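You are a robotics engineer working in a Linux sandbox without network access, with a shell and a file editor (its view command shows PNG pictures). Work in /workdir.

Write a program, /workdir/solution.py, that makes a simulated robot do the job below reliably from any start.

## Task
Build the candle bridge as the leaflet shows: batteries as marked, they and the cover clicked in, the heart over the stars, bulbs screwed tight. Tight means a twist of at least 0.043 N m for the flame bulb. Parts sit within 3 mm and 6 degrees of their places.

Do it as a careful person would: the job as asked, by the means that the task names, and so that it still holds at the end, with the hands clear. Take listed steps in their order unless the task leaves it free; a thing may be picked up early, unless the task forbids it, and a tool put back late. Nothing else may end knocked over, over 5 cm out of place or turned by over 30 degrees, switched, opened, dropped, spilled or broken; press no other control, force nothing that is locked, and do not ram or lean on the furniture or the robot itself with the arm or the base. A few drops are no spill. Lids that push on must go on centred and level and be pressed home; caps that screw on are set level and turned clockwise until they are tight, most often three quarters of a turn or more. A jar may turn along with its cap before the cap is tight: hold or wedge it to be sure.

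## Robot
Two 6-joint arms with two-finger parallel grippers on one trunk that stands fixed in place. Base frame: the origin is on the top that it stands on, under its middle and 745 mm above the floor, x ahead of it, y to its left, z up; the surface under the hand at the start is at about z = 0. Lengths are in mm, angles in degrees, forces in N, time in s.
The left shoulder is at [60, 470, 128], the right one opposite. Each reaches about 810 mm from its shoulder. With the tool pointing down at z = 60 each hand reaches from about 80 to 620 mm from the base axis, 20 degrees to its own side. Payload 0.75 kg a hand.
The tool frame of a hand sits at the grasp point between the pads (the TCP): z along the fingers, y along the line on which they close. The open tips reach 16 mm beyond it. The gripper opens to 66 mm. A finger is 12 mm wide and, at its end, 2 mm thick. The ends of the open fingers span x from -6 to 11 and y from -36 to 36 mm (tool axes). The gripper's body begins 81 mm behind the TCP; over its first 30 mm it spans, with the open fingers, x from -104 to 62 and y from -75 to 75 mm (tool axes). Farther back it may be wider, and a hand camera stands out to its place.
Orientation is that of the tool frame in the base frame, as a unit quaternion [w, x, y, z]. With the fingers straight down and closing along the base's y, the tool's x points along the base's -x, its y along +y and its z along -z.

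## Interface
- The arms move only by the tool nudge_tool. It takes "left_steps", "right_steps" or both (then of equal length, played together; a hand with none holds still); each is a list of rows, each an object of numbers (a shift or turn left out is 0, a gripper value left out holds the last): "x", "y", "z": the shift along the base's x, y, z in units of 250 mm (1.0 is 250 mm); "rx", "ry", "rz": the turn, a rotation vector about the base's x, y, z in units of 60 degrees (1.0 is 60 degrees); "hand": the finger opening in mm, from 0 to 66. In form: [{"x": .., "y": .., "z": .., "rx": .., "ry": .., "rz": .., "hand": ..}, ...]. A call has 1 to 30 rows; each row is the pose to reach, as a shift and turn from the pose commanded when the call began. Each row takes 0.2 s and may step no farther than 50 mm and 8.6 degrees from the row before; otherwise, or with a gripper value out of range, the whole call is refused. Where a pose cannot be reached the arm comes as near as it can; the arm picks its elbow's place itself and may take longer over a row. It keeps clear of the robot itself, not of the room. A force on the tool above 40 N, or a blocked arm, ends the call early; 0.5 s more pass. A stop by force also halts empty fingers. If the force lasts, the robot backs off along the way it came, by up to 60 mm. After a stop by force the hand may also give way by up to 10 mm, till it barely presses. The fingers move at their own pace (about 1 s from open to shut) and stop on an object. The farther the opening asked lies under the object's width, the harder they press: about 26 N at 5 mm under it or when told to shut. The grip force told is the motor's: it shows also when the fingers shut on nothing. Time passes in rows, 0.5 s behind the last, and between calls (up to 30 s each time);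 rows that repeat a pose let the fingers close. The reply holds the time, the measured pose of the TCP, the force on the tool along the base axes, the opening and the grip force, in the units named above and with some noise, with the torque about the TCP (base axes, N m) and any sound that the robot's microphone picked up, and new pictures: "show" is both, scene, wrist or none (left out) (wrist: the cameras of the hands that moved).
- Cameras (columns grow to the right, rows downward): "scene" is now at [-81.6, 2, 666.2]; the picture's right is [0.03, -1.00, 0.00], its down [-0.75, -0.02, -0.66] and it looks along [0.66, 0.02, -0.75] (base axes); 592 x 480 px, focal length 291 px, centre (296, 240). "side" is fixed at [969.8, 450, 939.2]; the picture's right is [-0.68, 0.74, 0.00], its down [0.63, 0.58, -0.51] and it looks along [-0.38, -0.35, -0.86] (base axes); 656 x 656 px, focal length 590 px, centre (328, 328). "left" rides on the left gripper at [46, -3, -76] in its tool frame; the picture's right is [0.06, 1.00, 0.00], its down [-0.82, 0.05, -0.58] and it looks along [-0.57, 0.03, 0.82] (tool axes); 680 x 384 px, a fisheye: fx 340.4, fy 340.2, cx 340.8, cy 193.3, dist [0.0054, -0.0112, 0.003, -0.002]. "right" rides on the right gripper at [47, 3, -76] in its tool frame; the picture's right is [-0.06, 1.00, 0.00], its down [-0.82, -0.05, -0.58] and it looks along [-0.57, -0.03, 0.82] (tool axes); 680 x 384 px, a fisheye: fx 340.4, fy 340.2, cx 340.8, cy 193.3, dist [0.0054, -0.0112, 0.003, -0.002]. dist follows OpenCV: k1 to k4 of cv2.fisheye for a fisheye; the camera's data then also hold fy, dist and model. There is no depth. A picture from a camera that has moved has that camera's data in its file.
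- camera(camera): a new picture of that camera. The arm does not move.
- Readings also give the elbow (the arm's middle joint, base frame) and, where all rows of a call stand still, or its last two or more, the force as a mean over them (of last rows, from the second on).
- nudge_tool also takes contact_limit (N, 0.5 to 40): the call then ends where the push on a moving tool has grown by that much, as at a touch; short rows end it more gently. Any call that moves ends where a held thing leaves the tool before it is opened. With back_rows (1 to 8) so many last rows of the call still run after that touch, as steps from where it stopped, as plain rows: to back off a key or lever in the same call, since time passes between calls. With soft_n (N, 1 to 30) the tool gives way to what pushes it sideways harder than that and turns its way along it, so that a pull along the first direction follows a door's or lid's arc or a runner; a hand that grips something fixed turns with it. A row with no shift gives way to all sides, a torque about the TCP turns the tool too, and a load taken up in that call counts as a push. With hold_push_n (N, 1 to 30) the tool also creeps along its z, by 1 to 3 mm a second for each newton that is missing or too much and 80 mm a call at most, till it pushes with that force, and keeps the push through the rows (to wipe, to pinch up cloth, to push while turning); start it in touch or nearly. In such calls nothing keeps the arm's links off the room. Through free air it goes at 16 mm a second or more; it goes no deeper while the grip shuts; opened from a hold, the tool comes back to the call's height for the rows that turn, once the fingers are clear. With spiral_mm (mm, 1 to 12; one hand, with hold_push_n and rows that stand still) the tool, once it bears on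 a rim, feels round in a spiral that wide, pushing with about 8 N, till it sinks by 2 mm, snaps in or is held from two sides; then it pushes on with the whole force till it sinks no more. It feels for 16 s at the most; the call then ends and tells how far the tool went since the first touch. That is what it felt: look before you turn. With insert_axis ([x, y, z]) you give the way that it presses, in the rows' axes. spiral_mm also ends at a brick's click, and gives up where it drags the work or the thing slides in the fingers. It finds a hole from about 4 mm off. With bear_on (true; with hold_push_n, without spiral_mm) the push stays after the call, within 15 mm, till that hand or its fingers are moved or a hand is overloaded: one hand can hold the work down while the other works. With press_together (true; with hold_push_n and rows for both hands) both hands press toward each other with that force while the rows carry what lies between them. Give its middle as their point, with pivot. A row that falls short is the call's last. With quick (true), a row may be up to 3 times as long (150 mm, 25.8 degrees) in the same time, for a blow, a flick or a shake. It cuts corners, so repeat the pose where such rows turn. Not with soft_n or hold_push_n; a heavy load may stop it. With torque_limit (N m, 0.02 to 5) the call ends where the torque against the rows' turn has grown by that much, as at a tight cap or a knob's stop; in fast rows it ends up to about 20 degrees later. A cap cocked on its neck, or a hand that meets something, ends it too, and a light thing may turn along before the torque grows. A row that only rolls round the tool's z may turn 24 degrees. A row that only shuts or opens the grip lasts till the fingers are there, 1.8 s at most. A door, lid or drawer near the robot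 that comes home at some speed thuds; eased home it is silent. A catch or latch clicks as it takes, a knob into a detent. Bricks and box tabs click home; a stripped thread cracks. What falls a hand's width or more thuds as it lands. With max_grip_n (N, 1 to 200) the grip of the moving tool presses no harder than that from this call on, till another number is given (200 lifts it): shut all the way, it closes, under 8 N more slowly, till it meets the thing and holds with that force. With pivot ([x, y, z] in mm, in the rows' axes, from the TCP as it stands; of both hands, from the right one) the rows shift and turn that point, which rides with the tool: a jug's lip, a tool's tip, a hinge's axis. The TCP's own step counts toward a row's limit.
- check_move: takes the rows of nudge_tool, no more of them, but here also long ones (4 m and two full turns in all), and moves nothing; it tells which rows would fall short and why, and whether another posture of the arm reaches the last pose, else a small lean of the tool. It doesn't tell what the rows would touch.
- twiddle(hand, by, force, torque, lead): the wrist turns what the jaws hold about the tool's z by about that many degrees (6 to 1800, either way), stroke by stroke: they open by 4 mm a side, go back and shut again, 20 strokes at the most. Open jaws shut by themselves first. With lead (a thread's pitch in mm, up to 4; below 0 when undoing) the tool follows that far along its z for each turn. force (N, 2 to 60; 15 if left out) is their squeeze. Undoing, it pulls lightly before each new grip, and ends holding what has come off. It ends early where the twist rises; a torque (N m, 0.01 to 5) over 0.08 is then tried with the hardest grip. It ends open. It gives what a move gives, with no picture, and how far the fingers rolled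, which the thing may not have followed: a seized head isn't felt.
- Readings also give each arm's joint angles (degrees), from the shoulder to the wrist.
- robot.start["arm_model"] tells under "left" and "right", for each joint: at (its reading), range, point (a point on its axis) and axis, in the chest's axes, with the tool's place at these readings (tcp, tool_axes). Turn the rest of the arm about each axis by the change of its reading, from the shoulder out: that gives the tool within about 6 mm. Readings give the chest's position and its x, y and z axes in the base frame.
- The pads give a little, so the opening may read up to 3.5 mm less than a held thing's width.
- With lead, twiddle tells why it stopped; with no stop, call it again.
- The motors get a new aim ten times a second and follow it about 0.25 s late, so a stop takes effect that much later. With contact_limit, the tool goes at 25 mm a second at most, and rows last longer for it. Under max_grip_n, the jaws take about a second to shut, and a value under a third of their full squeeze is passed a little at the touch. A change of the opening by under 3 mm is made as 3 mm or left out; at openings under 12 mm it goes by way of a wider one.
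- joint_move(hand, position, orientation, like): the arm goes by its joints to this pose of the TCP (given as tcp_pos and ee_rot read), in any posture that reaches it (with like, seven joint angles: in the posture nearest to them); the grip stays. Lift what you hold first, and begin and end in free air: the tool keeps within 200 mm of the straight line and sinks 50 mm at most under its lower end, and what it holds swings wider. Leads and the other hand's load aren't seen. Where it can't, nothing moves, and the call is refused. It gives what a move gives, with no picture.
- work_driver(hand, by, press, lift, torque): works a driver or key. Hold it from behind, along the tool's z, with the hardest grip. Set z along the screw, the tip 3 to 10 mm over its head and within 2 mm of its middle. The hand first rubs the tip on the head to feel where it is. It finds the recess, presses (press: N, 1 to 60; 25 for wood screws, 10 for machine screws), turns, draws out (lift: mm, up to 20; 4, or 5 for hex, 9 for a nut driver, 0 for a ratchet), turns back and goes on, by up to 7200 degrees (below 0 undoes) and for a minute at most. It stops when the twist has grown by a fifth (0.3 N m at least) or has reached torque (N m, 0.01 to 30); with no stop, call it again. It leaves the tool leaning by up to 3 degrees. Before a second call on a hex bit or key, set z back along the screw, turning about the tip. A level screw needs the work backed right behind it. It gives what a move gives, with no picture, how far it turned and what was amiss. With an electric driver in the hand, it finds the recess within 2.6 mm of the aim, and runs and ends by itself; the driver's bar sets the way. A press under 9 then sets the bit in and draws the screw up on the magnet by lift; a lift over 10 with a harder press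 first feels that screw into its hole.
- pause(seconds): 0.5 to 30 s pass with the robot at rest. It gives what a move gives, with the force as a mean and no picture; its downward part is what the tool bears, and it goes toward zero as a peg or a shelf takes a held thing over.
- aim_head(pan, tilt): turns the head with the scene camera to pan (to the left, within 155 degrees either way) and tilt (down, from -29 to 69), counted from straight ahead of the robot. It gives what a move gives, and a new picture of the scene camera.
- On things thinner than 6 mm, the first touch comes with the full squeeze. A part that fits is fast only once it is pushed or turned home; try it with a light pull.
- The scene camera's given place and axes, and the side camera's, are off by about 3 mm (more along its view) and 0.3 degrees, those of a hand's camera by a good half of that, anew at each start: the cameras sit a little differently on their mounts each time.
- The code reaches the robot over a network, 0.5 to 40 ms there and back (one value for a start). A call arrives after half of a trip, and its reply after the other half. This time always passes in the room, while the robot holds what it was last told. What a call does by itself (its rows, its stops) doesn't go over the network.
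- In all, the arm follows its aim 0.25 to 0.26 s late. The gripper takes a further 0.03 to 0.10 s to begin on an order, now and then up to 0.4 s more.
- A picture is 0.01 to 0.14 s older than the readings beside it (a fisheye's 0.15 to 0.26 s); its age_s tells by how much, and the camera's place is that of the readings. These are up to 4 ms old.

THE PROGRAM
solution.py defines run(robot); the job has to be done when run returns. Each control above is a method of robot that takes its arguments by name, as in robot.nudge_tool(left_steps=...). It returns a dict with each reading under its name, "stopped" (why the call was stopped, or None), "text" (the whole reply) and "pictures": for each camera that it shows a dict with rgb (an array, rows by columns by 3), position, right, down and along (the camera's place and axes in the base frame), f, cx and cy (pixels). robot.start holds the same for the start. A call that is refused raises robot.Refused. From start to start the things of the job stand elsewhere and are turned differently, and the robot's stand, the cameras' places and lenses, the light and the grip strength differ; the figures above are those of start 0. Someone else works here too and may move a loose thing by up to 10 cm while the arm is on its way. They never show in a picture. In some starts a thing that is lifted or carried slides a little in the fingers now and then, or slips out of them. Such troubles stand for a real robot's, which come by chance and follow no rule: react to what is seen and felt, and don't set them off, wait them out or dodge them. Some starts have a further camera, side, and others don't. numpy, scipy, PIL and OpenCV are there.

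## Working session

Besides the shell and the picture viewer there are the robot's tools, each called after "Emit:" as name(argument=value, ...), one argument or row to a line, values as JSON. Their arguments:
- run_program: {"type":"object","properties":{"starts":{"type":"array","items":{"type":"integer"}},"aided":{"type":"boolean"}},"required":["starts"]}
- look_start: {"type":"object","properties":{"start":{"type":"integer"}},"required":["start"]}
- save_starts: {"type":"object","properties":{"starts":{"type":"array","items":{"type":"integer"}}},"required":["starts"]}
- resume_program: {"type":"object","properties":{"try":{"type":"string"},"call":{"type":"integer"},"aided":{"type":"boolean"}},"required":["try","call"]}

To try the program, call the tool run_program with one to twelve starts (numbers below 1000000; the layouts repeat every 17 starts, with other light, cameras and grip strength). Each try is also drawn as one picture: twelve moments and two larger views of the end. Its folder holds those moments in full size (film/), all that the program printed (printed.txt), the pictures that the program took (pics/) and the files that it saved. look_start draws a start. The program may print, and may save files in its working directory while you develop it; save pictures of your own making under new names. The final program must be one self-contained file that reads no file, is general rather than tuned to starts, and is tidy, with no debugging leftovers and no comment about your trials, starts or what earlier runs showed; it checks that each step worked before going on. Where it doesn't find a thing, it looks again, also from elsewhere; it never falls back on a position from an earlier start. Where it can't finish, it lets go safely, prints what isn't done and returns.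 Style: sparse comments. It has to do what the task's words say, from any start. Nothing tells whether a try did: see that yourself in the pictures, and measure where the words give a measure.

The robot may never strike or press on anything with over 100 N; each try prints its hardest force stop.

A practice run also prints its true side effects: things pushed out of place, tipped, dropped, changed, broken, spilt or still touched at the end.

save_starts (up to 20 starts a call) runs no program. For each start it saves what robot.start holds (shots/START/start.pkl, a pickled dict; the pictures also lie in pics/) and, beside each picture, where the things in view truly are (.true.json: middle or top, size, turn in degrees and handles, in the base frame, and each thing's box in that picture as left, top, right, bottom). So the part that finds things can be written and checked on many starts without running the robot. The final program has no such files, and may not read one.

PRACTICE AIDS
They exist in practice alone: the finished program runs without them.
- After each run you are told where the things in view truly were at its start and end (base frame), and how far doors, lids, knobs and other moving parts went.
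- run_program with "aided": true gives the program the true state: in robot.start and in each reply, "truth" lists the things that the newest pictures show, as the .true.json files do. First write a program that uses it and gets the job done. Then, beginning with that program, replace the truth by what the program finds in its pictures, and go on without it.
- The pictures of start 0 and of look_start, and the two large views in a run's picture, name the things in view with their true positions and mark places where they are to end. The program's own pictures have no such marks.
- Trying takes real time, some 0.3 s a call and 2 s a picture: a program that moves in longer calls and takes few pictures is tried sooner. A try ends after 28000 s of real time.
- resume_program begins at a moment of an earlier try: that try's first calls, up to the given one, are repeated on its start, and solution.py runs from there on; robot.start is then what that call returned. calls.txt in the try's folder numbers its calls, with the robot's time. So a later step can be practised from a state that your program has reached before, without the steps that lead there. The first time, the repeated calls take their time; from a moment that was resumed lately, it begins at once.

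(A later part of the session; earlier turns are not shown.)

```bash
cd /workdir; cat src/40_arm.py
```

```text
# ---------------------------------------------------------------- arms

UPPER, FORE, HAND, BEND, STRETCH = 305.85, 300., 199.9, 11.227, 600.
JOINT_LOW, JOINT_HIGH = np.array([-120, -70, 14, -170, 8, -171]), np.array([120, 68, 160, 170, 123, 171])
MOUNTS = {'left': at(46.6, -2.65, -76.1) @ turn([-28.06, -26.42, 83.62]),
          'right': at(46.9, 2.45, -76.3) @ turn([-26.9, -28.45, 90.22])}
WANDER = np.array([1.2, 1.2, 1.2, .3, .3, .3])
STILL = np.array([.025, .12, .12, .08, .08, .12])
SOFTNESS = np.array([0, 12., 14., 40., 40., 0]) / 1000
OPEN = 66.
UPPER_ARM = upper_arm_shape()


def links(q):
    """Frames at the elbow, the wrist and the grasp point, from the shoulder."""
    elbow = turn(Z * q[0]) @ turn(Y * (q[1] + BEND)) @ at(z=UPPER)
    wrist = elbow @ turn(Y * (q[2] - BEND)) @ at(z=FORE)
    return elbow, wrist, wrist @ turn(Z * q[3]) @ turn(Y * q[4]) @ turn(Z * q[5]) @ at(z=HAND)


def joints(T):
    w = carry(T, -Z * HAND)
    d = np.clip(norm(w), 100, UPPER + FORE - .01)
    shoulder = angle_between(w, Z) - np.arccos((d * d + UPPER ** 2 - FORE ** 2) / (2 * d * UPPER)) / RAD - BEND
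    elbow = 180 - np.arccos((UPPER ** 2 + FORE ** 2 - d * d) / (2 * UPPER * FORE)) / RAD + BEND
    M = (turn(Z * heading(w)) @ turn(Y * (shoulder + elbow))).T @ T
    return np.array([heading(w), shoulder, elbow, heading(M[:3, 2]), angle_between(M[:3, 2], Z),
                     heading((-M[2, 0], M[2, 1]))])


def jacobian(q):
    T = links(q)[2]
    return np.array([twist_between(T, links(q + d * 1e-3)[2]) * 1e3 for d in np.eye(6)]).T


def lag(q, way, weight=0.):
    """How far each joint's command must lead it, against weight and friction, when it moves that way."""
    elbow, wrist, tool = (pos(T) @ turn(Z * q[0])[:3, 0] for T in links(q))
    out = (elbow + wrist) / 2
    up = np.array([.17, -.5, .05, .13, .12, .15])
    down = -np.array([.17, .9 + .003 * out, .85, .13, .3, .15])
    return (up + down) / 2 + way * (up - down) / 2 + weight * jacobian(q)[2] * SOFTNESS


def eased(distance, angle, step):
    """Shares of a move that eases in and out, one for each row."""
    n = int(np.ceil(1.5 * max(distance / step, angle / min(6., step / 2), 1)))
    s = np.arange(1, n + 1) / n
    return s * s * (3 - 2 * s)


def line(A, B, step=30.):
    w = twist_between(A, B)
    return [twisted(A, w * s) for s in eased(norm(w[:3]), norm(w[3:]), step)]


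def skin(low, high, gap):
    """Points on the faces of a box."""
    grid = np.stack(np.meshgrid(*[np.linspace(a, b, int((b - a) / gap) + 2) for a, b in zip(low, high)]), -1)
    return grid[((grid == low) | (grid == high)).any(-1)]


BODY = [((-22, -76, -104), (22, 76, -78)), ((22, -13, -97), (63, 13, -75)), ((-106, -30, -148), (-30, 30, -100))]
BODY_POINTS = np.vstack([skin(*box, gap) for box, gap in zip(BODY, (13, 13, 20))])


def hand_shape(opening):
    s = finger_shape(opening).box((-38, -38, -240), (38, 38, -100))
    for box in BODY:
        s.box(*box)
    return s


def hand_points(opening):
    """Points on the hull of the gripper, in the tool frame."""
    slices = np.vstack(finger_shape(opening).corners).reshape(-1, 2, 4, 3)
    rims = np.concatenate([slices, (slices + slices[:, :, [1, 3, 0, 2]]) / 2], 2)
    return np.vstack([BODY_POINTS, np.linspace(rims[:, 0], rims[:, 1], 3, endpoint=False).reshape(-1, 3)])


class Arm:
    """One arm. Poses given to it and taken from it are true ones: it learns its own errors from its camera."""

    def __init__(self, robot, side):
        self.robot, self.side = robot, side
        start = robot.start
        self.base = at(*np.add(start['arm_model'][side]['point'][1], np.round(start['chest position'])))
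        self.mirror = np.array([-1, 1, 1, -1, 1, -1]) if side == 'left' else np.ones(6)
        # Joint offsets, the camera's place on its mount, and a twist for what these leave unexplained nearby.
        self.errors = np.zeros(18)
        self.covariance = np.diag(np.r_[1.5, 1.2, 1.5, 3, 2.5, 2.5, 1.6, 1.6, 1.6, .15, .15, .15, WANDER] ** 2)
        self.q = self.command = self.held = self.grip = self.dropped = self.stopped = self.view = None
        self.span, self.snapped = 0., False
        self.take(start)
        self.rest()

    # ---- state

    def take(self, reply):
        w, x, y, z = reply[self.side + '_ee_rot']
        T = at(*reply[self.side + '_tcp_pos'])
        T[:3, :3] = Rotation.from_quat([x, y, z, w]).as_matrix()
        q = np.delete(reply[self.side + '_joint angles'], 2) * self.mirror
        sureness = np.array([.5, .5, .5, .9, .9, .9])
        J, miss = jacobian(q) * sureness[:, None], twist_between(self.base @ links(q)[2], T) * sureness
        q = q + np.linalg.solve(J.T @ J + np.eye(6), J.T @ miss)
        if self.q is not None:
            w = twist_between(links(self.q)[2], links(q)[2])
            keep = np.r_[np.ones(12), np.full(6, np.exp(-(norm(w[:3]) + 2 * norm(w[3:])) / 400))]
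            self.errors *= keep
            self.covariance *= np.outer(keep, keep)
            self.covariance[12:, 12:] += np.diag(WANDER ** 2 * (1.01 - keep[12:] ** 2))
        self.q, self.reply, self.opening = q, reply, reply[self.side + '_opening']
        self.snapped |= any(sound in str(reply.get('heard')) for sound in ('snap', 'click'))

    def _tool(self, errors):
        return twisted(self.base @ links(self.q + errors[:6])[2], errors[12:])

    def _camera(self, errors):
        return self._tool(errors) @ twisted(MOUNTS[self.side], errors[6:12])

    @property
    def pose(self):
        return self._tool(self.errors)

    @property
    def mount(self):
        return twisted(MOUNTS[self.side], self.errors[6:12])

    @property
    def weight(self):
        return self.held.weight if self.held else 0.

    @property
    def twist(self):
        """The torque with which the roll joint turns clockwise, its own friction included."""
        return -float(self.pose[:3, 2] @ self.reply[self.side + '_torque'])

    def bearing(self, point):
        return heading(point - pos(self.base))

    def joints_for(self, T):
        return joints(inv(self.base) @ twisted(T, -self.errors[12:])) - self.errors[:6]

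    def stretch(self, T):
        """The distance from shoulder to wrist, as the motors would read it, or in truth if that is more."""
        true = norm(carry(T, -Z * HAND) - pos(self.base))
        return max(true, norm(pos(links(self.joints_for(T))[1])))

    def reaches(self, T, spare=0.):
        q, play = self.joints_for(T), max(-spare / 2, 0)
        return (self.stretch(T) <= STRETCH - spare
                and bool(np.all((q > JOINT_LOW - play) & (q < JOINT_HIGH + play))))

    def within(self, T, spare=6.):
        """T, drawn toward the shoulder and turned as far as the joints require."""
        for _ in range(6):
            over = self.stretch(T) - STRETCH + spare
            if over > 0:
                T = shifted(T, unit((pos(self.base) - carry(T, -Z * HAND)) * (1, 1, 0)) * (over + .5))
        q = self.joints_for(T)
        return T @ inv(links(q)[2]) @ links(np.clip(q, JOINT_LOW + 1, JOINT_HIGH - 1))[2]

    def hull(self, T, opening=None, load=True):
        """Centres and radii of balls that stand for the forearm, the gripper and what it holds."""
        elbow, wrist, _ = (pos(self.base @ frame) for frame in links(joints(inv(self.base) @ T)))
        arm = np.vstack([np.linspace(elbow, wrist, 8), np.linspace(wrist, carry(T, -Z * 135), 3)[1:]])
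        hand = hand_points(self.opening if opening is None else opening)
        if self.held and load:
            hand = np.vstack([hand, carry(self.held.place, np.vstack(self.held.shape.corners))])
        return np.vstack([arm, carry(T, hand)]), np.r_[np.full(len(arm), 38.), np.zeros(len(hand))]

    def elbow_room(self, T, points):
        q = joints(inv(self.base) @ T)
        return UPPER_ARM.gap(carry(inv(self.base @ turn(Z * q[0]) @ turn(Y * q[1])), points)).min()

    # ---- seeing

    def look(self):
        picture = self.robot.camera(camera=self.side)['pictures'][self.side]
        view = View(picture)
        view.pose, self.view = self._camera(self.errors), view
        view.blocker = Shape().add(finger_shape(self.opening), inv(self.mount))
        view.slopes_of_camera = np.array([twist_between(view.pose, self._camera(self.errors + d * 1e-3)) * 1e3
                                          for d in np.eye(18)]).T
        J = view.slopes_of_camera
        view.doubt = np.linalg.cholesky(J @ self.covariance @ J.T + np.diag([.2, .2, .2, .06, .06, .06]) ** 2)
        return view

    def learn(self, fit):
        """Takes in what a fit has shown about the camera's pose."""
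        view = fit.view
        after = np.linalg.inv(np.eye(len(fit.z)) + fit.information)[:6, :6]
        gain = self.covariance @ view.slopes_of_camera.T @ np.linalg.inv(view.doubt.T)
        self.errors = self.errors + gain @ fit.z[:6]
        self.covariance = self.covariance - gain @ (np.eye(6) - after) @ gain.T
        view.pose, view.doubt = self._camera(self.errors), np.zeros((6, 0))
        return view.pose @ inv(fit.camera) @ fit.pose

    def find_fingertips(self):
        """Measures where the camera sits on the hand, from the open fingers in its picture."""
        view = self.look()
        view.pose, view.blocker = self.mount, Shape()
        view.doubt = np.linalg.cholesky(self.covariance[6:12, 6:12])
        fit = Fit(view, fingertip_shape(self.opening), np.eye(4), np.zeros((6, 0)))
        if fit.good(.75):
            view.slopes_of_camera = np.eye(18)[6:12]
            self.learn(fit)

    # ---- moving

    def _rows(self, commands, hand):
        rows, last = [], self.command
        for command in commands:
            w = twist_between(last, command)
            n = int(np.ceil(max(norm(w[:3]) / 48, norm(w[3:]) / 8.3, 1e-6)))
            rows += [twisted(last, w * (k + 1) / n) for k in range(n)]
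            last = command
        for i in range(0, len(rows), 20 if len(rows) > 30 else 30):
            part = rows[i:i + (20 if len(rows) > 30 else 30)]
            steps = [dict(zip(('x', 'y', 'z', 'rx', 'ry', 'rz'),
                              map(float, twist_between(self.command, row) / (250, 250, 250, 60, 60, 60))))
                     for row in part]
            yield part[-1], [dict(step, hand=float(hand)) for step in steps] if hand is not None else steps

    def _lead(self, q, way):
        return self.base @ links(q + lag(q, way, self.weight))[2]

    def rest(self):
        """Lets the arm rest where it is, with no push. This also makes its command known again."""
        self.command = self._lead(self.q, 0)
        x, y, z, w = Rotation.from_matrix(self.command[:3, :3]).as_quat().tolist()
        self.take(self.robot.joint_move(hand=self.side, position=pos(self.command).tolist(), orientation=[w, x, y, z],
                                        like=list(self.reply[self.side + '_joint angles'])))

    def send(self, commands, hand=None, **options):
        """Plays raw commands; tells whether they ran to their end."""
        for end, steps in self._rows(commands, hand):
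            self.take(self.robot.nudge_tool(**{self.side + '_steps': steps}, **options))
            self.stopped = self.reply['stopped']
            if self.stopped:
                self.rest()
            else:
                self.command = end
            if hand is None and self.held and (self.opening < self.span - 3 or 'left the' in (self.stopped or '')):
                self.dropped = self.let_go()
                raise Trouble(f'the {self.dropped.kind} slipped out')
            if self.stopped:
                return False
        return True

    def follow(self, poses):
        """Passes through the poses, one a row, each joint led by its lag; the move may end in touch."""
        commands, last, way = [], self.q, np.zeros(6)
        for q in map(self.joints_for, poses):
            moves = abs(q - last) > STILL
            way, last = np.where(moves, np.sign(q - last), way), np.where(moves, q, last)
            commands.append(self._lead(q, way))
        return self.send(commands + commands[-1:] * 2)

    def glide(self, goal, step):
        return self.follow(line(self.pose, goal, step))

    def go(self, goal, step=30.):
        """A straight move through free air."""
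        if not self.glide(goal, step):
            raise Trouble(f'the {self.side} arm was stopped on its way')

    def swing(self, A, B, step):
        """Poses from A to B with all joints turning evenly."""
        a, b = (joints(inv(self.base) @ T) for T in (A, B))
        return [self.base @ links(a + s * (b - a))[2] for s in eased(norm(pos(B) - pos(A)), abs(b - a).max(), step)]

    def settle(self, T, across=.4, upright=1.5, tries=10):
        """Homes in on T through free air; joints that are in place are left idle in their play."""
        goal = self.joints_for(T)
        for _ in range(tries):
            miss = twist_between(self.pose, T)
            if norm(miss[:2]) < across and abs(miss[2]) < upright and norm(miss[3:]) < across + .15:
                return True
            need = goal - self.q
            way = np.sign(need) * (abs(need) > STILL)
            lead = joints(inv(self.base) @ self.command) - self.q
            edge = lag(goal, .85 * way, self.weight)
            lead = edge + way * np.clip(way * (lead - edge), 0, .5)
            if not self.send([self.base @ links(np.where(way, goal, self.q) + lead)[2]] * 3):
                raise Trouble(f'the {self.side} arm was stopped on its way')
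        return False

    def bear(self, T, force, rows=3):
        """Pushes straight down with about that force from T, or falls through to where the push is spent."""
        q = self.joints_for(T)
        way = np.sign(np.linalg.lstsq(jacobian(q), -np.eye(6)[2], rcond=None)[0]) * (0, 1, 1, 0, 1, 0)
        goal = self.base @ links(q + lag(q, way, self.weight - force))[2]
        return self.send(line(self.command, goal, 8.) + [goal] * rows)

    def roll(self, angle):
        """Turns the last joint alone, clockwise for a hand that points down."""
        parts = int(abs(angle) // 90) + 1
        return self.send([self.command @ turn(Z * angle * min(k + 1, parts) / parts) for k in range(parts + 1)])

    def fingers(self, opening, **options):
        self.send([self.command] * 3, opening, **options)

    def let_go(self):
        thing, self.held = self.held, None
        thing.put(None, thing.pose)
        return thing
```

```bash
cd /workdir; sed -n 95,283p src/20_shapes.py
```

```text
        R = T[:3, :3]
        for s in other.sharp if edges else ():
            self.sharp.append(np.c_[carry(T, s[:, :3]), (s[:, 3:12].reshape(-1, 3) @ R.T).reshape(-1, 9), s[:, 12:]])
        for s in other.round if edges else ():
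            self.round.append(np.c_[carry(T, s[:, :3]), s[:, 3:6] @ R.T, s[:, 6:]])
        self.solids += [s @ inv(T) for s in other.solids]
        self.corners += [carry(T, c) for c in other.corners]
        return self

    def gap(self, points):
        """How far each point lies outside the solids."""
        planes = np.vstack(self.solids)
        firsts = np.cumsum([0] + [len(s) for s in self.solids[:-1]])
        return np.maximum.reduceat(points @ planes[:, :3].T + planes[:, 3], firsts, axis=-1).min(-1)

    def hides(self, eye, points, spare=1.5, grow=0.):
        ray = points - eye
        end = 1 - spare / np.linalg.norm(ray, axis=1)
        hidden = np.zeros(len(points), bool)
        for planes in self.solids:
            rate = ray @ planes[:, :3].T
            t = -(planes[:, :3] @ eye + planes[:, 3] - grow) / np.where(abs(rate) < 1e-9, 1e-9, rate)
            enter = np.where(rate < 0, t, 0).max(1)
            hidden |= enter < np.minimum(np.where(rate >= 0, t, np.inf).min(1), end)
        return hidden

    def edges(self, eye):
        """Points on visible edges, the outward normals of their planes of sight, and their kinds."""
        found = []
        if self.sharp:
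            s = np.vstack(self.sharp)
            p, along, face, side = s[:, 0:3], s[:, 3:6], s[:, 6:9], s[:, 9:12]
            sight = unit(eye - p)
            facing = (side * sight).sum(1)
            kind = np.where(facing > 0, s[:, 13], s[:, 12])
            kind = np.where((facing > 0) & (facing < .04) & (s[:, 12] != s[:, 13]), -1, kind)
            out = unit(np.cross(sight, along))
            across = np.cross(along, face)
            out *= np.sign((out * across).sum(1) * (across * side).sum(1))[:, None]
            found.append(np.c_[p, out, kind][((face * sight).sum(1) > .08) & (kind >= 0)])
        if self.round:
            s = np.vstack(self.round)
            centre, axis, r, slope = s[:, 0:3], s[:, 3:6], s[:, 6], s[:, 7]
            height = ((eye - centre) * axis).sum(1)
            radial = eye - centre - height[:, None] * axis
            c = (r + slope * height) / (np.linalg.norm(radial, axis=1) + 1e-9)
            for sign in (1, -1):
                out = (c[:, None] * unit(radial)
                       + sign * np.sqrt(np.clip(1 - c * c, 0, 1))[:, None] * np.cross(axis, unit(radial)))
                found.append(np.c_[centre + r[:, None] * out, unit(out - slope[:, None] * axis), s[:, 8]][abs(c) < .97])
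        e = np.vstack(found)
        e = e[~self.hides(eye, e[:, :3], grow=-.4)]
        return e[:, :3], e[:, 3:6], e[:, 6].astype(int)


def rectangle(x, length, width, z):
    return [(x + a * length / 2, b * width / 2, z) for a, b in ((-1, -1), (1, -1), (1, 1), (-1, 1))]


PLINTH_TOP, CLIPS_Z, SEAT_Z, SEATS = 42., 16., 21., (-61., 0., 61.)
POSTS, STEPS, POST_TALL, TENON = (-120., -60., 0., 60., 120.), (34., 69., 104., 69., 34.), 70.3, 17.6
ARCH_Z, RING_FLOOR, BELLY, LOOSE_DEPTH, TIGHT_DEPTH = 42.5, 3.1, 22., 6., 9.6
TRAY_Z, TRAY_LONG, TRAY_WIDE, TRAY_RIM = 4., 340., 250., 14.
SHEET = np.array([(0., -210, 0), (0, 210, 0), (-148, 210, 257), (-148, -210, 257)])
FLAME = [(10, 6), (13, 7.6), (17, 9.5), (22, 9.7), (27, 9.4), (33, 7.65), (39, 5.8), (45, 3.25), (50, .95)]


def plinth_shape(marks=(0, 0, 0)):
    """Origin under its middle; the stars face -y. Each seat's mark has its plus end toward the given heading."""
    s = Shape().block((-168, -38, 0), (168, 38, PLINTH_TOP), RED, LIGHT, 6, solid=False)
    for low, high in (((-168, -38), (168, -28.2)), ((-168, 28.2), (168, 38)),
                      ((-168, -38), (-92.2, 38)), ((92.2, -38), (168, 38))):
        s.box((*low, 0), (*high, PLINTH_TOP))
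    for x in (-135, 135):
        s.outline(rectangle(x, 31, 19, PLINTH_TOP), Z, LIGHT, LIGHT, 3, hole=True)
    s.outline(rectangle(0, 184.4, 56.4, PLINTH_TOP), Z, RED, LIGHT, 4, hole=True)
    mark = Shape().outline(rectangle(-6.2, 32.6, 20.4, 0), Z, BLUE, BLUE, 4, skip=(1, 3))
    mark.edge((10.1, -9, 0), (10.1, 9, 0), Z, X, BLUE, BLUE, 3)
    for x, way in zip(SEATS, marks):
        s.add(mark, flat(x, 0, 8.2, way))
    for x in (-91.5, -30.5, 30.5, 91.5):
        s.box((x - 5.5, -9, 8), (x + 5.5, 9, 27))
    return s


def ring_shape():
    s = Shape().turned((0, 0, 0), Z, [(0, 18), (12, 18)], GOLD, solid=False).foot((0, 0, 0), 18, Z, GOLD)
    s.circle((0, 0, 12), 18.05, Z, GOLD, LIGHT, n=36).circle((0, 0, 12), 15.75, Z, ANY, ANY, hole=True, n=32)
    s.circle((0, 0, RING_FLOOR), 7.3, Z, ANY, ANY, hole=True, n=20)
    for k in range(12):
        s.solid(carry(turn(Z * 30 * k), [(r, g * r * .27, z) for r in (15.5, 17.4) for g in (-1, 1) for z in (0, 12)]))
    return s


def sleeve_shape(kind=PALE, crease=LIGHT):
    s = Shape().turned((0, 0, 0), Z, [(0, 10.9), (65, 10.9)], kind).foot((0, 0, 0), 10.9, Z, PALE, 24)
    return s.circle((0, 0, 65), 10.9, Z, kind, crease).circle((0, 0, 65), 7.3, Z, crease, crease, hole=True)


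def bulb_shape():
    """Origin under its screw base."""
    return Shape().turned((0, 0, 0), Z, FLAME, GOLD, gap=1.2).bulges(FLAME, GOLD)


def cell_shape():
    """Origin in its middle, x toward the white plus end."""
    s = Shape().turned((0, 0, 0), X, [(-23.5, 13), (10, 13)], BLUE, gap=2., solid=False)
    s.turned((0, 0, 0), X, [(12, 13), (22, 13)], LIGHT, gap=2., solid=False)
    s.foot((-24.5, 0, 0), 12.5, X, BLUE).foot((11, 0, 0), 13, -X, BLUE).foot((22.8, 0, 0), 12.5, -X, LIGHT)
    return s.turned((0, 0, 0), X, [(-24.5, 13), (22.8, 13)], None)


def cover_shape(kind=GREY):
    """Origin under the middle of its plate."""
    s = Shape().outline(rectangle(0, 190, 60, 2.8), Z, kind, kind, gap=3).box((-95, -30, -4), (95, 30, 3))
    return s.block((-17.5, -5.4, 3), (17.5, 5.4, 16.5), ANY, gap=3)


def post_shape():
    s = Shape().turned((0, 0, 0), Z, [(0, 6.5), (POST_TALL, 6.5)], None)
    s.turned((0, 0, 0), Z, [(1, 6.5), (58, 6.5)], ANY, solid=False).foot((0, 0, 0), 6.5, Z, DARK, 12)
    s.turned((0, 0, 0), Z, [(60, 6.5), (69.5, 6.5)], ANY, solid=False).foot((0, 0, 58.9), 6.5, Z, GOLD, 14)
    return s.circle((0, 0, POST_TALL), 4.65, Z, LIGHT, LIGHT, hole=True, n=24)


def arch_shape():
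    """Origin between the shoulders of its tenons; the heart faces -y."""
    s = Shape()
    half = [(0, 67.3), (113.3, 0), (154.8, 0), (154.8, 34), (90, 34), (90, 69), (30, 69), (30, 104)]
    profile = half + [(-x, z) for x, z in half[:0:-1]]
    for y in (-11.85, 11.85):
        s.outline([(x, y, z) for x, z in profile], Y * np.sign(y), ANY, ANY, gap=5)
    for (x, long), z in zip(((-122.4, 64.8), (-60, 60), (0, 60), (60, 60), (122.4, 64.8)), STEPS):
        s.outline(rectangle(x, long, 23.7, z), Z, ANY, gap=5, skip=(3,) if x > 0 else (1,) if x < 0 else ())
    for sign in (-1, 1):
        for piece in ([(0, 67.3), (30, 49.5), (30, 104), (0, 104)], [(30, 49.5), (90, 13.8), (90, 69), (30, 69)],
                      [(90, 13.8), (113.3, 0), (154.8, 0), (154.8, 34), (90, 34)]):
            s.solid([(sign * x, y, z) for x, z in piece for y in (-11.85, 11.85)])
        s.block((sign * 135 - 15.1, -9, -TENON), (sign * 135 + 15.1, 9, 0), ANY, gap=2)
    for x, z in zip(POSTS, STEPS):
        s.add(post_shape(), at(x, 0, z))
    return s


def tray_shape():
    s = Shape()
    for axis, along, a, b in ((X, Y, TRAY_LONG / 2, TRAY_WIDE / 2), (Y, X, TRAY_WIDE / 2, TRAY_LONG / 2)):
        for out in (axis, -axis):
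            ends = [out * a + along * (b - 20) * k for k in (-1, 1)]
            wall = unit(out - .35 * Z)
            s.edge(ends[0] + Z * TRAY_RIM, ends[1] + Z * TRAY_RIM, Z, wall, GREEN, gap=6)
            s.edge(ends[0] - 5 * out, ends[1] - 5 * out, wall, -Z, GREEN, gap=6)
            s.solid([end - out * k + Z * z for end in ends for k, z in ((6, 0), (9, 0), (1, TRAY_RIM), (5, TRAY_RIM))])
    return s


def leaflet_shape():
    """Origin in the middle of the sheet's foot, which faces x."""
    normal = unit(np.array([257., 0, 148]))
    s = Shape().outline(SHEET, normal, PALE, gap=10).outline(SHEET, -normal, PALE, gap=10)
    s.outline(rectangle(-95, 188, 420, 1), Z, BLUE, BLUE, gap=8, skip=(1,))
    return s.solid(np.vstack([SHEET, SHEET - 2 * normal]))


def upper_arm_shape():
    """Origin at the shoulder, z along the link."""
    return Shape().solid([(x, sign * y, z) for sign in (-1, 1) for x, y, z in (
        (-22, 20, -15), (22, 20, -15), (-22, 47, 262), (-22, 47, 325), (82, 47, 272), (82, 47, 325))])


def finger_shape(opening):
    """The fingers in the tool frame."""
    s = Shape()
    rows = [(17.5, -3, 8, -.1, 3.3), (-20, -18, 14, 3.5, 25.8), (-38, -29, 20, 3.6, 27), (-50, -34, 30, 4.5, 28),
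            (-70, -37, 30, 6, 28)]
    for sign in (-1, 1):
        for pair in zip(rows, rows[1:]):
            s.solid([(x, sign * (opening / 2 + y), z) for z, *xy in pair for x in xy[:2] for y in xy[2:]])
    return s


def fingertip_shape(opening):
    s = Shape()
    for sign in (-1, 1):
        a, b, c, d, e = (np.array([(-2.37, .43, 17.12), (7.51, .43, 17.12), (-15.54, 4.05, -20), (7.51, 3.18, 17.12),
                                   (13.41, 25.31, -20)]) + Y * opening / 2) * (1, sign, 1)
        s.edge(a, b, -sign * Y, Z, DARK, gap=1.).edge(a, c, -sign * Y, -X, DARK, gap=2.)
        s.edge(d, e, X, sign * Y, DARK, gap=2.)
    return s
```

View /workdir/runs/033_start11/film.png

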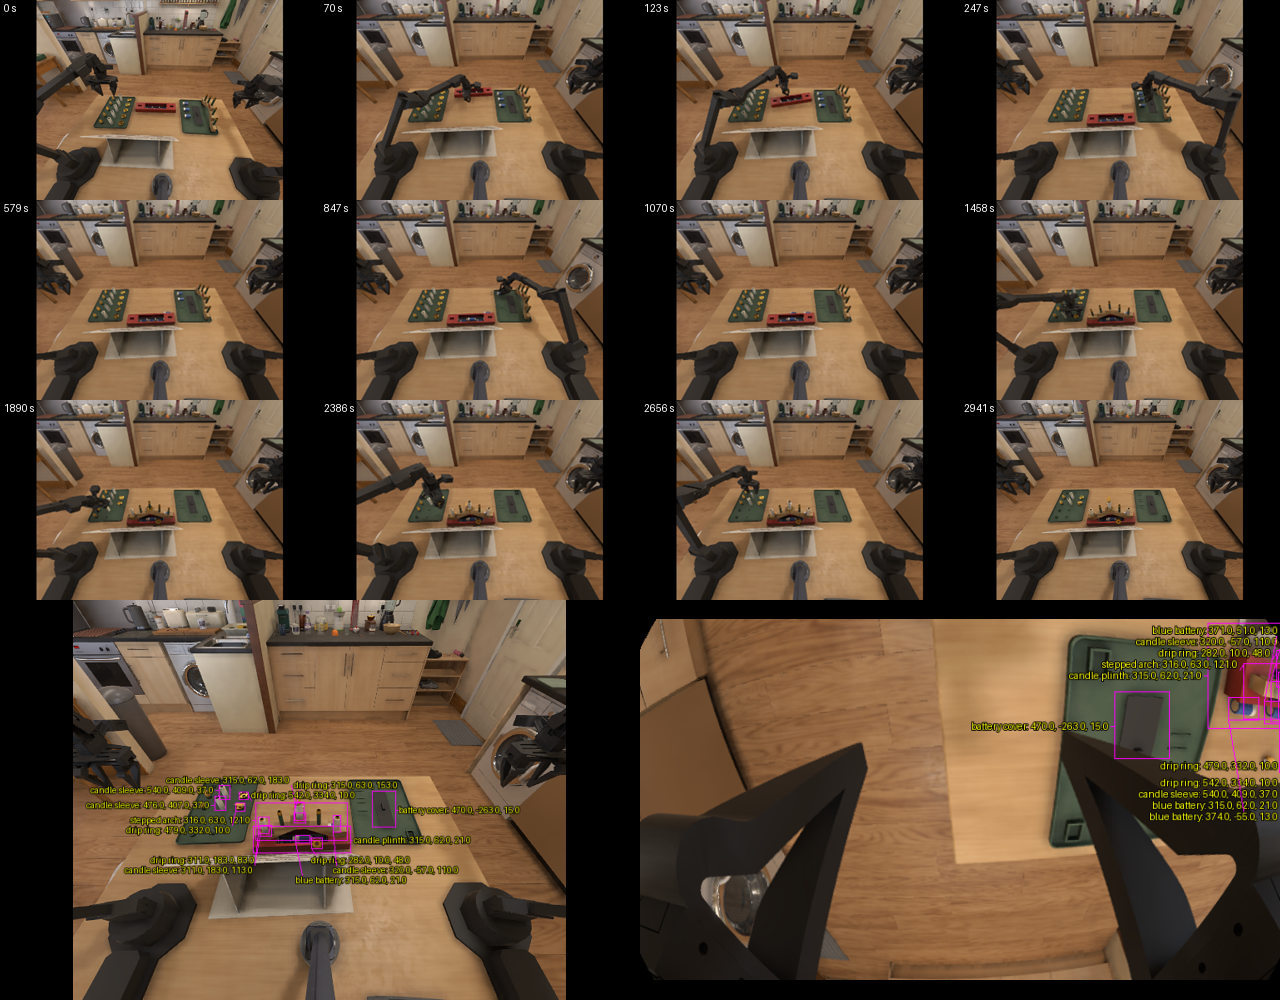

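```bash
cd /workdir; sed -n '/^566 DEVDROP/,/^612 /p' runs/033_start12/notes.txt | cut -c1-170 | head -90; ls runs/033_start12/film | head -20
```

```text
566 DEVDROP sleeve 5 (4, 0.9) [313.2 183.7 152.8]
567 fingers 0 l [314.1 181.5 208.3] F [ 1.8 -1.5 -0.4] tq -0.02 open 0.0 held [313.2 183.6 153. ]  
567 TROUBLE dropping<follow<glide<go the thing slipped out
sleeve 5: the thing slipped out
568 fingers 26.7 l [314.1 181.5 208.4] F [ 1.4 -1.2 -0.5] tq -0.03 open 27.0   
572 travel<face<review miss [1.1 0.7 0.9] l [420.2 204.6 167.9] F [-11.4   7.2  -4.6] tq 0.03 open 27.0   
573 fingers 66.0 l [420.4 204.5 168.1] F [-9.8  6.  -3.4] tq 0.04 open 66.0   
574    fit 391 fit<sight<need 321/484 sc 0.52 moved [-0.1  1.3 -0.  -0.   0.  -0.2] cam [-0.3 -0.3  1.3  0.2 -0.3  0. ]
574    fit 392 fit<offset<review 18/68 sc 0.59 moved [ 0.6 -1.6 -2.3  1.7  1.3 -0. ]
574    fit 393 fit<offset<review 14/44 sc 0.45 moved [  0.1  -0.  -61.9  -0.3   0.5   0. ]
574 OFFSET sleeve None
575 travel<face<review miss [-0.2  0.3  2.2] l [390.6 151.2 152.6] F [-9.7  8.6 -3.3] tq -0.04 open 66.0   
576    fit 394 fit<sight<need 445/666 sc 0.51 moved [-0.  -0.3  0.   0.  -0.   0.2] cam [ 0.3  0.1 -0.7 -0.1  0.3 -0. ]
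576    fit 395 fit<offset<review 14/67 sc 0.62 moved [ 0.  -0.8 -2.7  3.  -0.  -0. ]
576    fit 396 fit<offset<review 14/56 sc 0.57 moved [ -0.1  -0.3 -42.2   0.7  -0.4  -0. ]
576 OFFSET sleeve None
577 travel<face<review miss [-0.9  0.7  0.9] l [340.6 269.9 177.1] F [ 9.  -5.7  2.4] tq 0.01 open 66.0   
578    fit 397 fit<sight<need 401/655 sc 0.47 moved [-0.6 -1.1 -0.   0.  -0.  -0.2] cam [ 0.1  0.3 -0.  -0.   0.   0. ]
578    fit 398 fit<offset<review 20/73 sc 0.48 moved [ 1.3 -0.3 -0.9 -0.   1.   0. ]
578    fit 399 fit<offset<review 16/65 sc 0.62 moved [  1.1  -0.2 -26.9   0.2   2.8  -0. ]
578 OFFSET sleeve None
578 choose overlook<recognise [-48.6   0.    0. ]
579 travel<overlook<recognise miss [0.2 0.9 2.1] l [276.5 225.3 261.1] F [ 1.1 -0.8 -5.3] tq -0.04 open 66.0   
580    fit 400 recognise<search<searching 31/108 sc 0.24 moved [  6.4  14.5  -4.7  -4.3 -15.8  -0. ]
580    fit 401 recognise<search<searching 28/84 sc 0.28 moved [  3.4  27.1  -5.7   2.4 -13.5   0.4]
580    fit 402 recognise<search<searching 33/109 sc 0.34 moved [ 12.4   6.8   2.5  10.  -10.4   0.7]
580    fit 403 recognise<search<searching 48/85 sc 0.47 moved [  1.7   2.3   3.7 -16.5   0.1   0.5]
580    fit 404 recognise<search<searching 27/84 sc 0.38 moved [ 7.6  4.9 -1.1 -3.  -4.9  0.2]
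580    fit 405 recognise<search<searching 31/109 sc 0.30 moved [ 5.9  7.9 -2.4 -0.8 -0.3 -0. ]
580    fit 406 recognise<search<searching 26/61 sc 0.28 moved [15.7 16.5  1.2 -8.2 -1.3 17.8]
580    fit 407 recognise<search<searching 27/109 sc 0.30 moved [ 8.  12.7 -1.4 -5.4 -1.4  8.7]
580    fit 408 recognise<search<searching 31/109 sc 0.32 moved [ 4.7 -8.5  5.9  1.6  0.6  0.6]
580    fit 409 recognise<search<searching 29/60 sc 0.27 moved [12.2 -1.   4.5  0.4 -0.1 20. ]
580 choose overlook<recognise [-59.2   0.    0. ]
581 travel<overlook<recognise miss [-0.2  0.3  1.5] l [245.3 159.1 128.5] F [ 0.7 -0.8  4.1] tq -0.05 open 66.0   
582    fit 410 recognise<search<searching 25/82 sc 0.60 moved [ 22.8  10.   -2.2  -3.6 -12.   -0.1]
582    fit 411 recognise<search<searching 24/76 sc 0.60 moved [-8.5 -5.3 -5.6 -6.4 -1.5  0.1]
582 choose overlook<recognise [-48.9   0.    0. ]
583 travel<overlook<recognise miss [0.1 0.2 2.1] l [264.5 236.  261.1] F [ 0.1 -1.2 -5.5] tq -0.05 open 66.0   
584    fit 412 recognise<search<searching 32/108 sc 0.29 moved [  9.2  14.6  -4.   -2.3 -17.3  -0.1]
584    fit 413 recognise<search<searching 7/44 sc 0.29 moved [ -6.3  15.9  -6.1 -20.8  -7.8   0.2]
584    fit 414 recognise<search<searching 33/108 sc 0.37 moved [14.8 -9.5 12.6 17.  -9.   0. ]
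584    fit 415 recognise<search<searching 33/109 sc 0.31 moved [ 11.3   5.1   3.   10.4 -12.   -0.1]
584    fit 416 recognise<search<searching 80/87 sc 0.29 moved [17.7  4.4  7.1  0.9 -2.  -0. ]
584    fit 417 recognise<search<searching 32/109 sc 0.30 moved [ -1.8   3.9  -3.2   3.1   2.3 -17.9]
584    fit 418 recognise<search<searching 0/0 sc 0.34 moved [-21.5  -4.   -4.7  -3.7  -0.4  11.1]
584    fit 419 recognise<search<searching 31/109 sc 0.25 moved [12.6 -0.7  5.9  1.2  0.7 -8.6]
584    fit 420 recognise<search<searching 26/109 sc 0.22 moved [17.3  5.3  5.  -4.1 -1.1 10.3]
584    fit 421 recognise<search<searching 31/109 sc 0.27 moved [  3.1 -14.6   9.6   2.2   0.9   1.7]
584 choose overlook<recognise [-59.3   0.    0. ]
585 travel<overlook<recognise miss [-0.4 -0.5  1.3] l [272.  111.1 260.3] F [-5.8  9.8 -6.8] tq 0.03 open 66.0   
586    fit 422 recognise<search<searching 33/104 sc 0.49 moved [-1.2 -8.6 -1.4 13.6 -7.  -0.1]
586    fit 423 recognise<search<searching 6/23 sc 0.30 moved [-16.4  -6.6  -3.6   7.8 -19.8   0. ]
586    fit 424 recognise<search<searching 27/86 sc 0.37 moved [ 6.9  4.9 -1.9 -4.4 -4.7  0.1]
586    fit 425 recognise<search<searching 15/37 sc 0.39 moved [-14.8  -5.4   2.    6.7 -11.2  -0. ]
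586    fit 426 recognise<search<searching 24/87 sc 0.48 moved [ 9.3 -9.3  1.2 16.2 10.9  0.2]
586    fit 427 recognise<search<searching 29/109 sc 0.20 moved [ 5.9 -7.   2.5  0.6  0.4  2.4]
586    fit 428 recognise<search<searching 6/49 sc 0.52 moved [-5.6 -2.3 -1.3 -1.   0.1  3. ]
586    fit 429 recognise<search<searching 1/34 sc 0.03 moved [ 2.5 -0.   0.7  0.7  0.  -2.2]
586    fit 430 recognise<search<searching 25/109 sc 0.34 moved [-7.  -2.  -2.6  1.3  1.2 -7.2]
586    fit 431 recognise<search<searching 25/55 sc 0.21 moved [  5.6  13.8   4.4   2.9   3.3 -16.1]
586 choose overlook<recognise [-35.9   0.    0. ]
587 travel<overlook<recognise miss [-0.1  0.5  0. ] l [396.  227.2 217. ] F [ 7.3 -5.4  1.4] tq -0.03 open 66.0   
588    fit 432 recognise<search<searching 8/72 sc 0.71 moved [-0.1  0.5 -0.2  1.2  6.  -0.1]
588    fit 433 recognise<search<searching 79/85 sc 0.26 moved [14.7  8.3  4.3  1.1 -1.6 -0. ]
588    fit 434 recognise<search<searching 14/60 sc 0.72 moved [-4.1  3.1 -0.8 -4.2 -8.5  0.3]
588    fit 435 recognise<search<searching 80/85 sc 0.28 moved [15.7  9.5  4.2  1.2 -1.2 -0. ]
588    fit 436 recognise<search<searching 10/12 sc 0.40 moved [20.3 -2.5 -0.7  3.5  9.4  0. ]
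588    fit 437 recognise<search<searching 0/19 sc inf moved [ 0.  0.  0.  0.  0. -0.]
588    fit 438 recognise<search<searching 0/0 sc inf moved [ 6.5  0.8 -1.4 -2.   2.  -3.9]
588    fit 439 recognise<search<searching 0/11 sc inf moved [ 0.  0.  0.  0.  0. -0.]
588    fit 440 recognise<search<searching 0/0 sc inf moved [ 7.5 -2.4 -0.5  1.5 -0.7 -3.4]
588    fit 441 recognise<search<searching 11/33 sc 0.27 moved [ 4.6 -7.3 -1.5 -0.4  0.8 11.7]
588 choose overlook<recognise [-31.1   0.    0. ]
589 travel<overlook<recognise miss [-0.1  0.9  2. ] l [253.6 353.9 223. ] F [ 5.6 -4.2  3.7] tq 0.02 open 66.0   
590    fit 442 recognise<search<searching 9/47 sc 0.64 moved [ 3.6 -8.3  1.1  3.9  3.7 -0.1]
590    fit 443 recognise<search<searching 0/35 sc inf moved [ 4.5 -1.  -0.2  1.   4.5 -0. ]
590    fit 444 recognise<search<searching 1/79 sc 0.01 moved [-1.1  0.6  0.  -0.2 -0.4  0. ]
590    fit 445 recognise<search<searching 6/93 sc 0.32 moved [ 8.2  1.8 -0.6  0.3  6.4  0. ]
590    fit 446 recognise<search<searching 0/0 sc inf moved [-14.1  14.7  -3.3  -5.5  -7.6   2.2]
590    fit 447 recognise<search<searching 4/29 sc 0.53 moved [  4.5  -7.4   2.6   2.   -2.7 -10.7]
590    fit 448 recognise<search<searching 20/46 sc 0.33 moved [ 0.  -2.3  0.5  0.  -0.1 -0.5]
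590    fit 449 recognise<search<searching 0/2 sc 0.17 moved [ 15.1 -14.3   4.2   0.6  -0.7  -3.9]
590    fit 450 recognise<search<searching 21/21 sc 0.15 moved [ 21.2 -25.    7.7   2.   -1.8 -10.4]
590    fit 451 recognise<search<searching 20/23 sc 0.20 moved [ 24.  -28.6   8.7   2.2  -2.  -10.2]
590 choose overlook<recognise [-46.8   0.    0. ]
591 travel<overlook<recognise miss [-0.   0.1  1.3] l [402.9 104.6 218.3] F [-11.7  13.3  -7.7] tq -0.04 open 66.0   
592    fit 452 recognise<search<searching 15/43 sc 0.52 moved [-2.2  4.1 -1.6 -1.9 15.8  0.1]
592    fit 453 recognise<search<searching 10/34 sc 0.63 moved [  2.1   9.6  -5.  -13.3   0.6  -0. ]
592    fit 454 recognise<search<searching 8/49 sc 0.60 moved [  8.2   6.3  -6.  -14.8   3.8  -0.5]
00_0s.png
01_46s.png
02_96s.png
03_175s.png
04_281s.png
05_448s.png
06_692s.png
07_854s.png
08_1052s.png
09_1302s.png
10_1617s.png
11_1897s.png
```

```bash
cd /workdir; sed -n '/^592 /,/^666 /p' runs/033_start12/notes.txt | grep -v " fit " | cut -c1-170 | head -50; echo; sed -n '/^130 DEVDROP/,/^142 /p' runs/033_start11/notes.txt | cut -c1-150 | head -70
```

```text
592 choose overlook<recognise [-20.9   0.    0. ]
593 travel<overlook<recognise miss [-0.4  0.4  1.9] l [388.9 344.7 222.9] F [10.2 -4.5  3.9] tq -0.00 open 66.0   
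594 choose overlook<recognise [-65.8   8.    0. ]
595 travel<overlook<recognise miss [-1.3  0.6  0.5] l [265.8   8.7 258. ] F [-6.7 15.4 -9.1] tq -0.03 open 66.0   
596 choose overlook<recognise [-27.9   8.    0. ]
597 travel<overlook<recognise miss [-0.4  0.  -2.2] l [508.6 232.5 213.3] F [16.9 -9.5  5.4] tq -0.02 open 66.0   
598 choose overlook<recognise [-3.6  0.   0. ]
599 travel<overlook<recognise miss [-0.6 -0.   1.6] l [245.3 458.3 222.6] F [ 6.  -1.3  3.7] tq -0.02 open 66.0   
600 choose overlook<recognise [-85.7  40.    0. ]
601 travel<overlook<recognise miss [0.1 0.5 0.7] l [194.3 283.4 106.6] F [ 5.7 -1.5  2.5] tq -0.02 open 66.0   
602 TROUBLE route<travel<park<recognise no clear way for the left arm
sleeve 5: no clear way for the left arm
604 TROUBLE route<travel<face<review no clear way for the left arm
sleeve 5: no clear way for the left arm
606 TROUBLE route<travel<park<search no clear way for the left arm
sleeve 5: no clear way for the left arm
608 TROUBLE route<travel<face<review no clear way for the left arm
sleeve 5: no clear way for the left arm
610 TROUBLE route<travel<face<review no clear way for the left arm
sleeve 5: no clear way for the left arm
GAVE UP sleeve 5
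611 TROUBLE route<travel<park<set_back no clear way for the left arm
614 TROUBLE route<travel<park<set_back no clear way for the left arm
617 TROUBLE route<travel<park<set_back no clear way for the left arm
TRUTH [('candle sleeve', [598.0, 400.0, 37.0], 89.0, 0), ('candle sleeve', [534.0, 401.0, 37.0], 89.0, 0), ('candle sleeve', [470.0, 402.0, 37.0], 89.0, 0), ('candle slee
620 TROUBLE route<travel<park<set_back no clear way for the left arm
623 TROUBLE route<travel<park<set_back no clear way for the left arm
626 TROUBLE route<travel<park<set_back no clear way for the left arm
CHECKPOINT sleeve 5 call 627 t 1266.2 cpu 262
STEP sleeve 1
627 choose overlook<locate [0 0 0]
627 TROUBLE route<travel<overlook<locate no clear way for the left arm
sleeve 1: no clear way for the left arm
629 choose overlook<locate [0 0 0]
629 TROUBLE route<travel<overlook<locate no clear way for the left arm
sleeve 1: no clear way for the left arm
631 choose overlook<locate [0 0 0]
631 TROUBLE route<travel<overlook<locate no clear way for the left arm
sleeve 1: no clear way for the left arm
633 TROUBLE searching<drops<<module> (no second search)
sleeve 1: (no second search)
635 choose overlook<locate [0 0 0]
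635 TROUBLE route<travel<overlook<locate no clear way for the left arm
sleeve 1: no clear way for the left arm
637 choose overlook<locate [0 0 0]
637 TROUBLE route<travel<overlook<locate no clear way for the left arm
sleeve 1: no clear way for the left arm
GAVE UP sleeve 1
638 TROUBLE route<travel<park<set_back no clear way for the left arm
641 TROUBLE route<travel<park<set_back no clear way for the left arm

130 DEVDROP battery 1 (2, 0.6) [322.9  -4.4 100.8]
131 fingers 0 r [323.   -1.5 111.6] F [ 2.5  3.9 -0.2] tq 0.03 open 0.0 held [323.1  -4.4 100.8]  
131 TROUBLE dropping<follow<travel<fit_cell the thing slipped out
battery 1: the thing slipped out
133 fingers 30.7 r [322.5  -2.2 110.6] F [-5.2 -8.8 -3.8] tq 0.00 open 30.9   
134 choose overlook<recognise [60.5  0.   0. ]
135 travel<overlook<recognise miss [ 1.   0.5 -0.3] r [297.5 -51.  215.7] F [ 9.3 16.4  4.7] tq 0.01 open 30.9   
136 fingers 66.0 r [297.5 -51.  215.8] F [-1.8 -3.5 -2.3] tq -0.03 open 66.0   
137    fit 28 recognise<search<searching 30/54 sc 0.43 moved [ -2.2   1.8  -1.8  -2.5  -0.4 -10.5]
137    fit 29 recognise<search<searching 19/35 sc 0.32 moved [-1.6 -9.9 -2.6  6.1  1.  -8.5]
137    fit 30 recognise<search<searching 29/66 sc 0.24 moved [ 4.7  5.   2.2  4.3 -6.  -9.5]
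137    fit 31 recognise<search<searching 13/23 sc 0.10 moved [-2.4 -0.1 -0.3 -0.  -0.2  0.3]
137    fit 32 recognise<search<searching 14/22 sc 0.12 moved [-2.5 -0.1 -0.3 -0.  -0.1  0.2]
137    fit 33 recognise<search<searching 21/44 sc 0.41 moved [ -2.1  -5.3  -1.2   0.7  -8.4 -12. ]
137    fit 34 recognise<search<searching 29/32 sc 0.28 moved [ 5.2 -4.1  0.2 -0.3 -6.4 -0.5]
137    fit 35 recognise<search<searching 14/41 sc 0.46 moved [ 1.6  9.9  1.7  0.1 -4.1 -0.8]
137    fit 36 recognise<search<searching 14/20 sc 0.36 moved [-10.6   9.6  -1.3   0.3  -7.7  -0.4]
137    fit 37 recognise<search<searching 15/37 sc 0.33 moved [-0.7 22.6  2.6  2.8 -1.9  3.9]
137    fit 38 recognise<search<searching 7/17 sc 0.21 moved [ 0.1 -1.2 -0.   0.5  0.  -0.7]
137    fit 39 recognise<search<searching 2/14 sc 0.08 moved [ 0.  -1.2 -0.   0.4  0.  -0.5]
137    fit 40 recognise<search<searching 6/16 sc 0.70 moved [-3.8 -2.4 -0.9 -0.7  0.8 -0.9]
137    fit 41 recognise<search<searching 1/4 sc 0.07 moved [ 1.2 -4.5 -0.1  1.6  0.4  0. ]
137    fit 42 recognise<search<searching 19/48 sc 0.47 moved [-1.3 -2.1  0.3 -0.5  2.7 -4.6]
137    fit 43 recognise<search<searching 22/39 sc 0.49 moved [ 2.1 -2.2  0.7  0.4 -3.4 -7.4]
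137    fit 44 recognise<search<searching 14/45 sc 0.41 moved [-3.9  3.2 -0.1 -0.8 -1.3 -1.7]
137    fit 45 recognise<search<searching 14/38 sc 0.63 moved [-6.7 -2.7 -1.3  3.9  6.  -7. ]
137    fit 46 recognise<search<searching 12/32 sc 0.56 moved [-0.  -0.7  0.   4.2  4.1 -7. ]
137    fit 47 recognise<search<searching 18/40 sc 0.69 moved [ 4.7  1.6 -0.9  0.4 -3.6 -0.3]
137    fit 48 recognise<search<searching 22/39 sc 0.15 moved [ 7.  -0.3  0.4  0.2 -6.6 -0. ]
137    fit 49 recognise<search<searching 26/59 sc 0.38 moved [ 9.1 -4.2 -4.2 -3.5  0.3  7.9]
137    fit 50 recognise<search<searching 20/46 sc 0.55 moved [  6.8 -14.   -8.   -1.4   0.2  -0.6]
137    fit 51 recognise<search<searching 26/56 sc 0.20 moved [ 0.8  3.8  2.2  1.9 -0.2  0.1]
137    fit 52 recognise<search<searching 20/53 sc 0.42 moved [ 1.2  1.1 -0.2 -4.7 -6.4  8.8]
137    fit 53 recognise<search<searching 22/46 sc 0.37 moved [ 8.5  3.5  0.7 -1.7 -5.9  8.7]
137    fit 54 recognise<search<searching 24/45 sc 0.24 moved [ 1.9 -3.7 -1.6 -1.8 -0.3 -0.8]
137    fit 55 recognise<search<searching 22/38 sc 0.26 moved [ 8.7 -0.1  0.7  0.3 -5.3 -0. ]
137    fit 56 recognise<search<searching 23/29 sc 0.58 moved [  6.9  11.5   0.2   8.    5.6 -21.9]
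137    fit 57 recognise<search<searching 42/66 sc 0.40 moved [  4.4   2.9   7.8  10.9   7.1 -28.3]
137    fit 58 recognise<search<searching 10/39 sc 0.50 moved [11.   5.3  3.6 -0.9  0.5  1.4]
137    fit 59 recognise<search<searching 32/44 sc 0.40 moved [ 5.9 -1.6  4.7  8.  -1.8 10.2]
137    fit 60 recognise<search<searching 37/42 sc 0.06 moved [ 6.7 -2.1  4.   8.4 -2.1 10.7]
137    fit 61 recognise<search<searching 9/52 sc 0.42 moved [10.8 -1.8  6.2 -3.2  2.3  5.6]
137    fit 62 recognise<search<searching 22/37 sc 0.47 moved [ 16.7  -1.6   8.4 -16.8  -0.7  -0.2]
137 choose overlook<recognise [60.7  0.   0. ]
138 travel<overlook<recognise miss [ 1.2 -2.1  1.7] r [301.7 -43.6 127.7] F [1.2 1.7 4.3] tq -0.02 open 66.0   
139    fit 63 recognise<search<searching 23/41 sc 0.40 moved [ 0.2  1.9 -1.5 -5.6  0.5  8.5]
139    fit 64 recognise<search<searching 14/23 sc 0.23 moved [ 0.9 -9.7 -3.1  0.6 -0.1  9.6]
139    fit 65 recognise<search<searching 27/53 sc 0.36 moved [-1.1  6.3  3.   4.4 -1.6 -1.4]
139    fit 66 recognise<search<searching 11/26 sc 0.16 moved [ 8.2  0.2  0.7 -0.8 -7.1 10.2]
139    fit 67 recognise<search<searching 12/12 sc 0.11 moved [-0.2 -0.  -0.  -2.1 -9.5 13.7]
139    fit 68 recognise<search<searching 17/39 sc 0.16 moved [ 0.  -2.6 -0.3 -0.1 -1.8 -2.6]
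139    fit 69 recognise<search<searching 15/17 sc 0.15 moved [ 8.4 -2.3  0.8  1.  -8.5 -0. ]
139    fit 70 recognise<search<searching 10/42 sc 0.45 moved [-14.1 -18.4  -8.2  -2.    1.1   9.4]
139    fit 71 recognise<search<searching 8/27 sc 0.38 moved [-22.6 -25.6 -10.8  -3.6   3.2  -8.3]
139    fit 72 recognise<search<searching 28/42 sc 0.56 moved [  3.5 -15.7  -5.4  -8.    4.9  -2.8]
139    fit 73 recognise<search<searching 5/56 sc 0.45 moved [ 4.8 -5.9 -2.1  0.8  2.2 -3. ]
139    fit 74 recognise<search<searching 9/44 sc 0.42 moved [ 6.9 -7.   1.3  1.7  0.4 -2. ]
139    fit 75 recognise<search<searching 27/50 sc 0.33 moved [ 4.3 -5.3 -4.4  3.7  7.2 10.4]
139    fit 76 recognise<search<searching 7/53 sc 0.27 moved [-8.   4.6 -0.5 -0.5 -7.9  0.2]
139 choose overlook<recognise [59.3  0.   0. ]
140 travel<overlook<recognise miss [ 3.  -1.7  0.5] r [ 275.4 -113.3  242.5] F [ 7.2 11.6  4. ] tq 0.05 open 66.0   
141    fit 77 recognise<search<searching 22/37 sc 0.46 moved [-1.1 -5.8 -3.2  1.7 -0.2  7.2]
141    fit 78 recognise<search<searching 18/45 sc 0.41 moved [  6.9  -0.9  -0.3  -0.5   0.1 -14.1]
141    fit 79 recognise<search<searching 20/42 sc 0.12 moved [ 1.   0.8  0.6  3.7 -2.3 -2.5]
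141    fit 80 recognise<search<searching 25/52 sc 0.46 moved [-1.4  1.2  0.5 -3.8 -7.9 11.7]
141    fit 81 recognise<search<searching 14/40 sc 0.49 moved [-1.9  5.6 -0.  -1.2 -0.6  1. ]
141    fit 82 recognise<search<searching 26/42 sc 0.02 moved [ 5.7  4.1  3.  -1.4  0.1 -0.2]
141    fit 83 recognise<search<searching 25/41 sc 0.35 moved [ 5.8  2.3  1.9  0.7 -9.1  0. ]
141    fit 84 recognise<search<searching 26/32 sc 0.34 moved [-0.8  0.1 -1.5 -3.1  0.3  8.7]
141    fit 85 recognise<search<searching 17/33 sc 0.34 moved [-5.5 30.8 13.3  1.7 -0.1 10.6]
```

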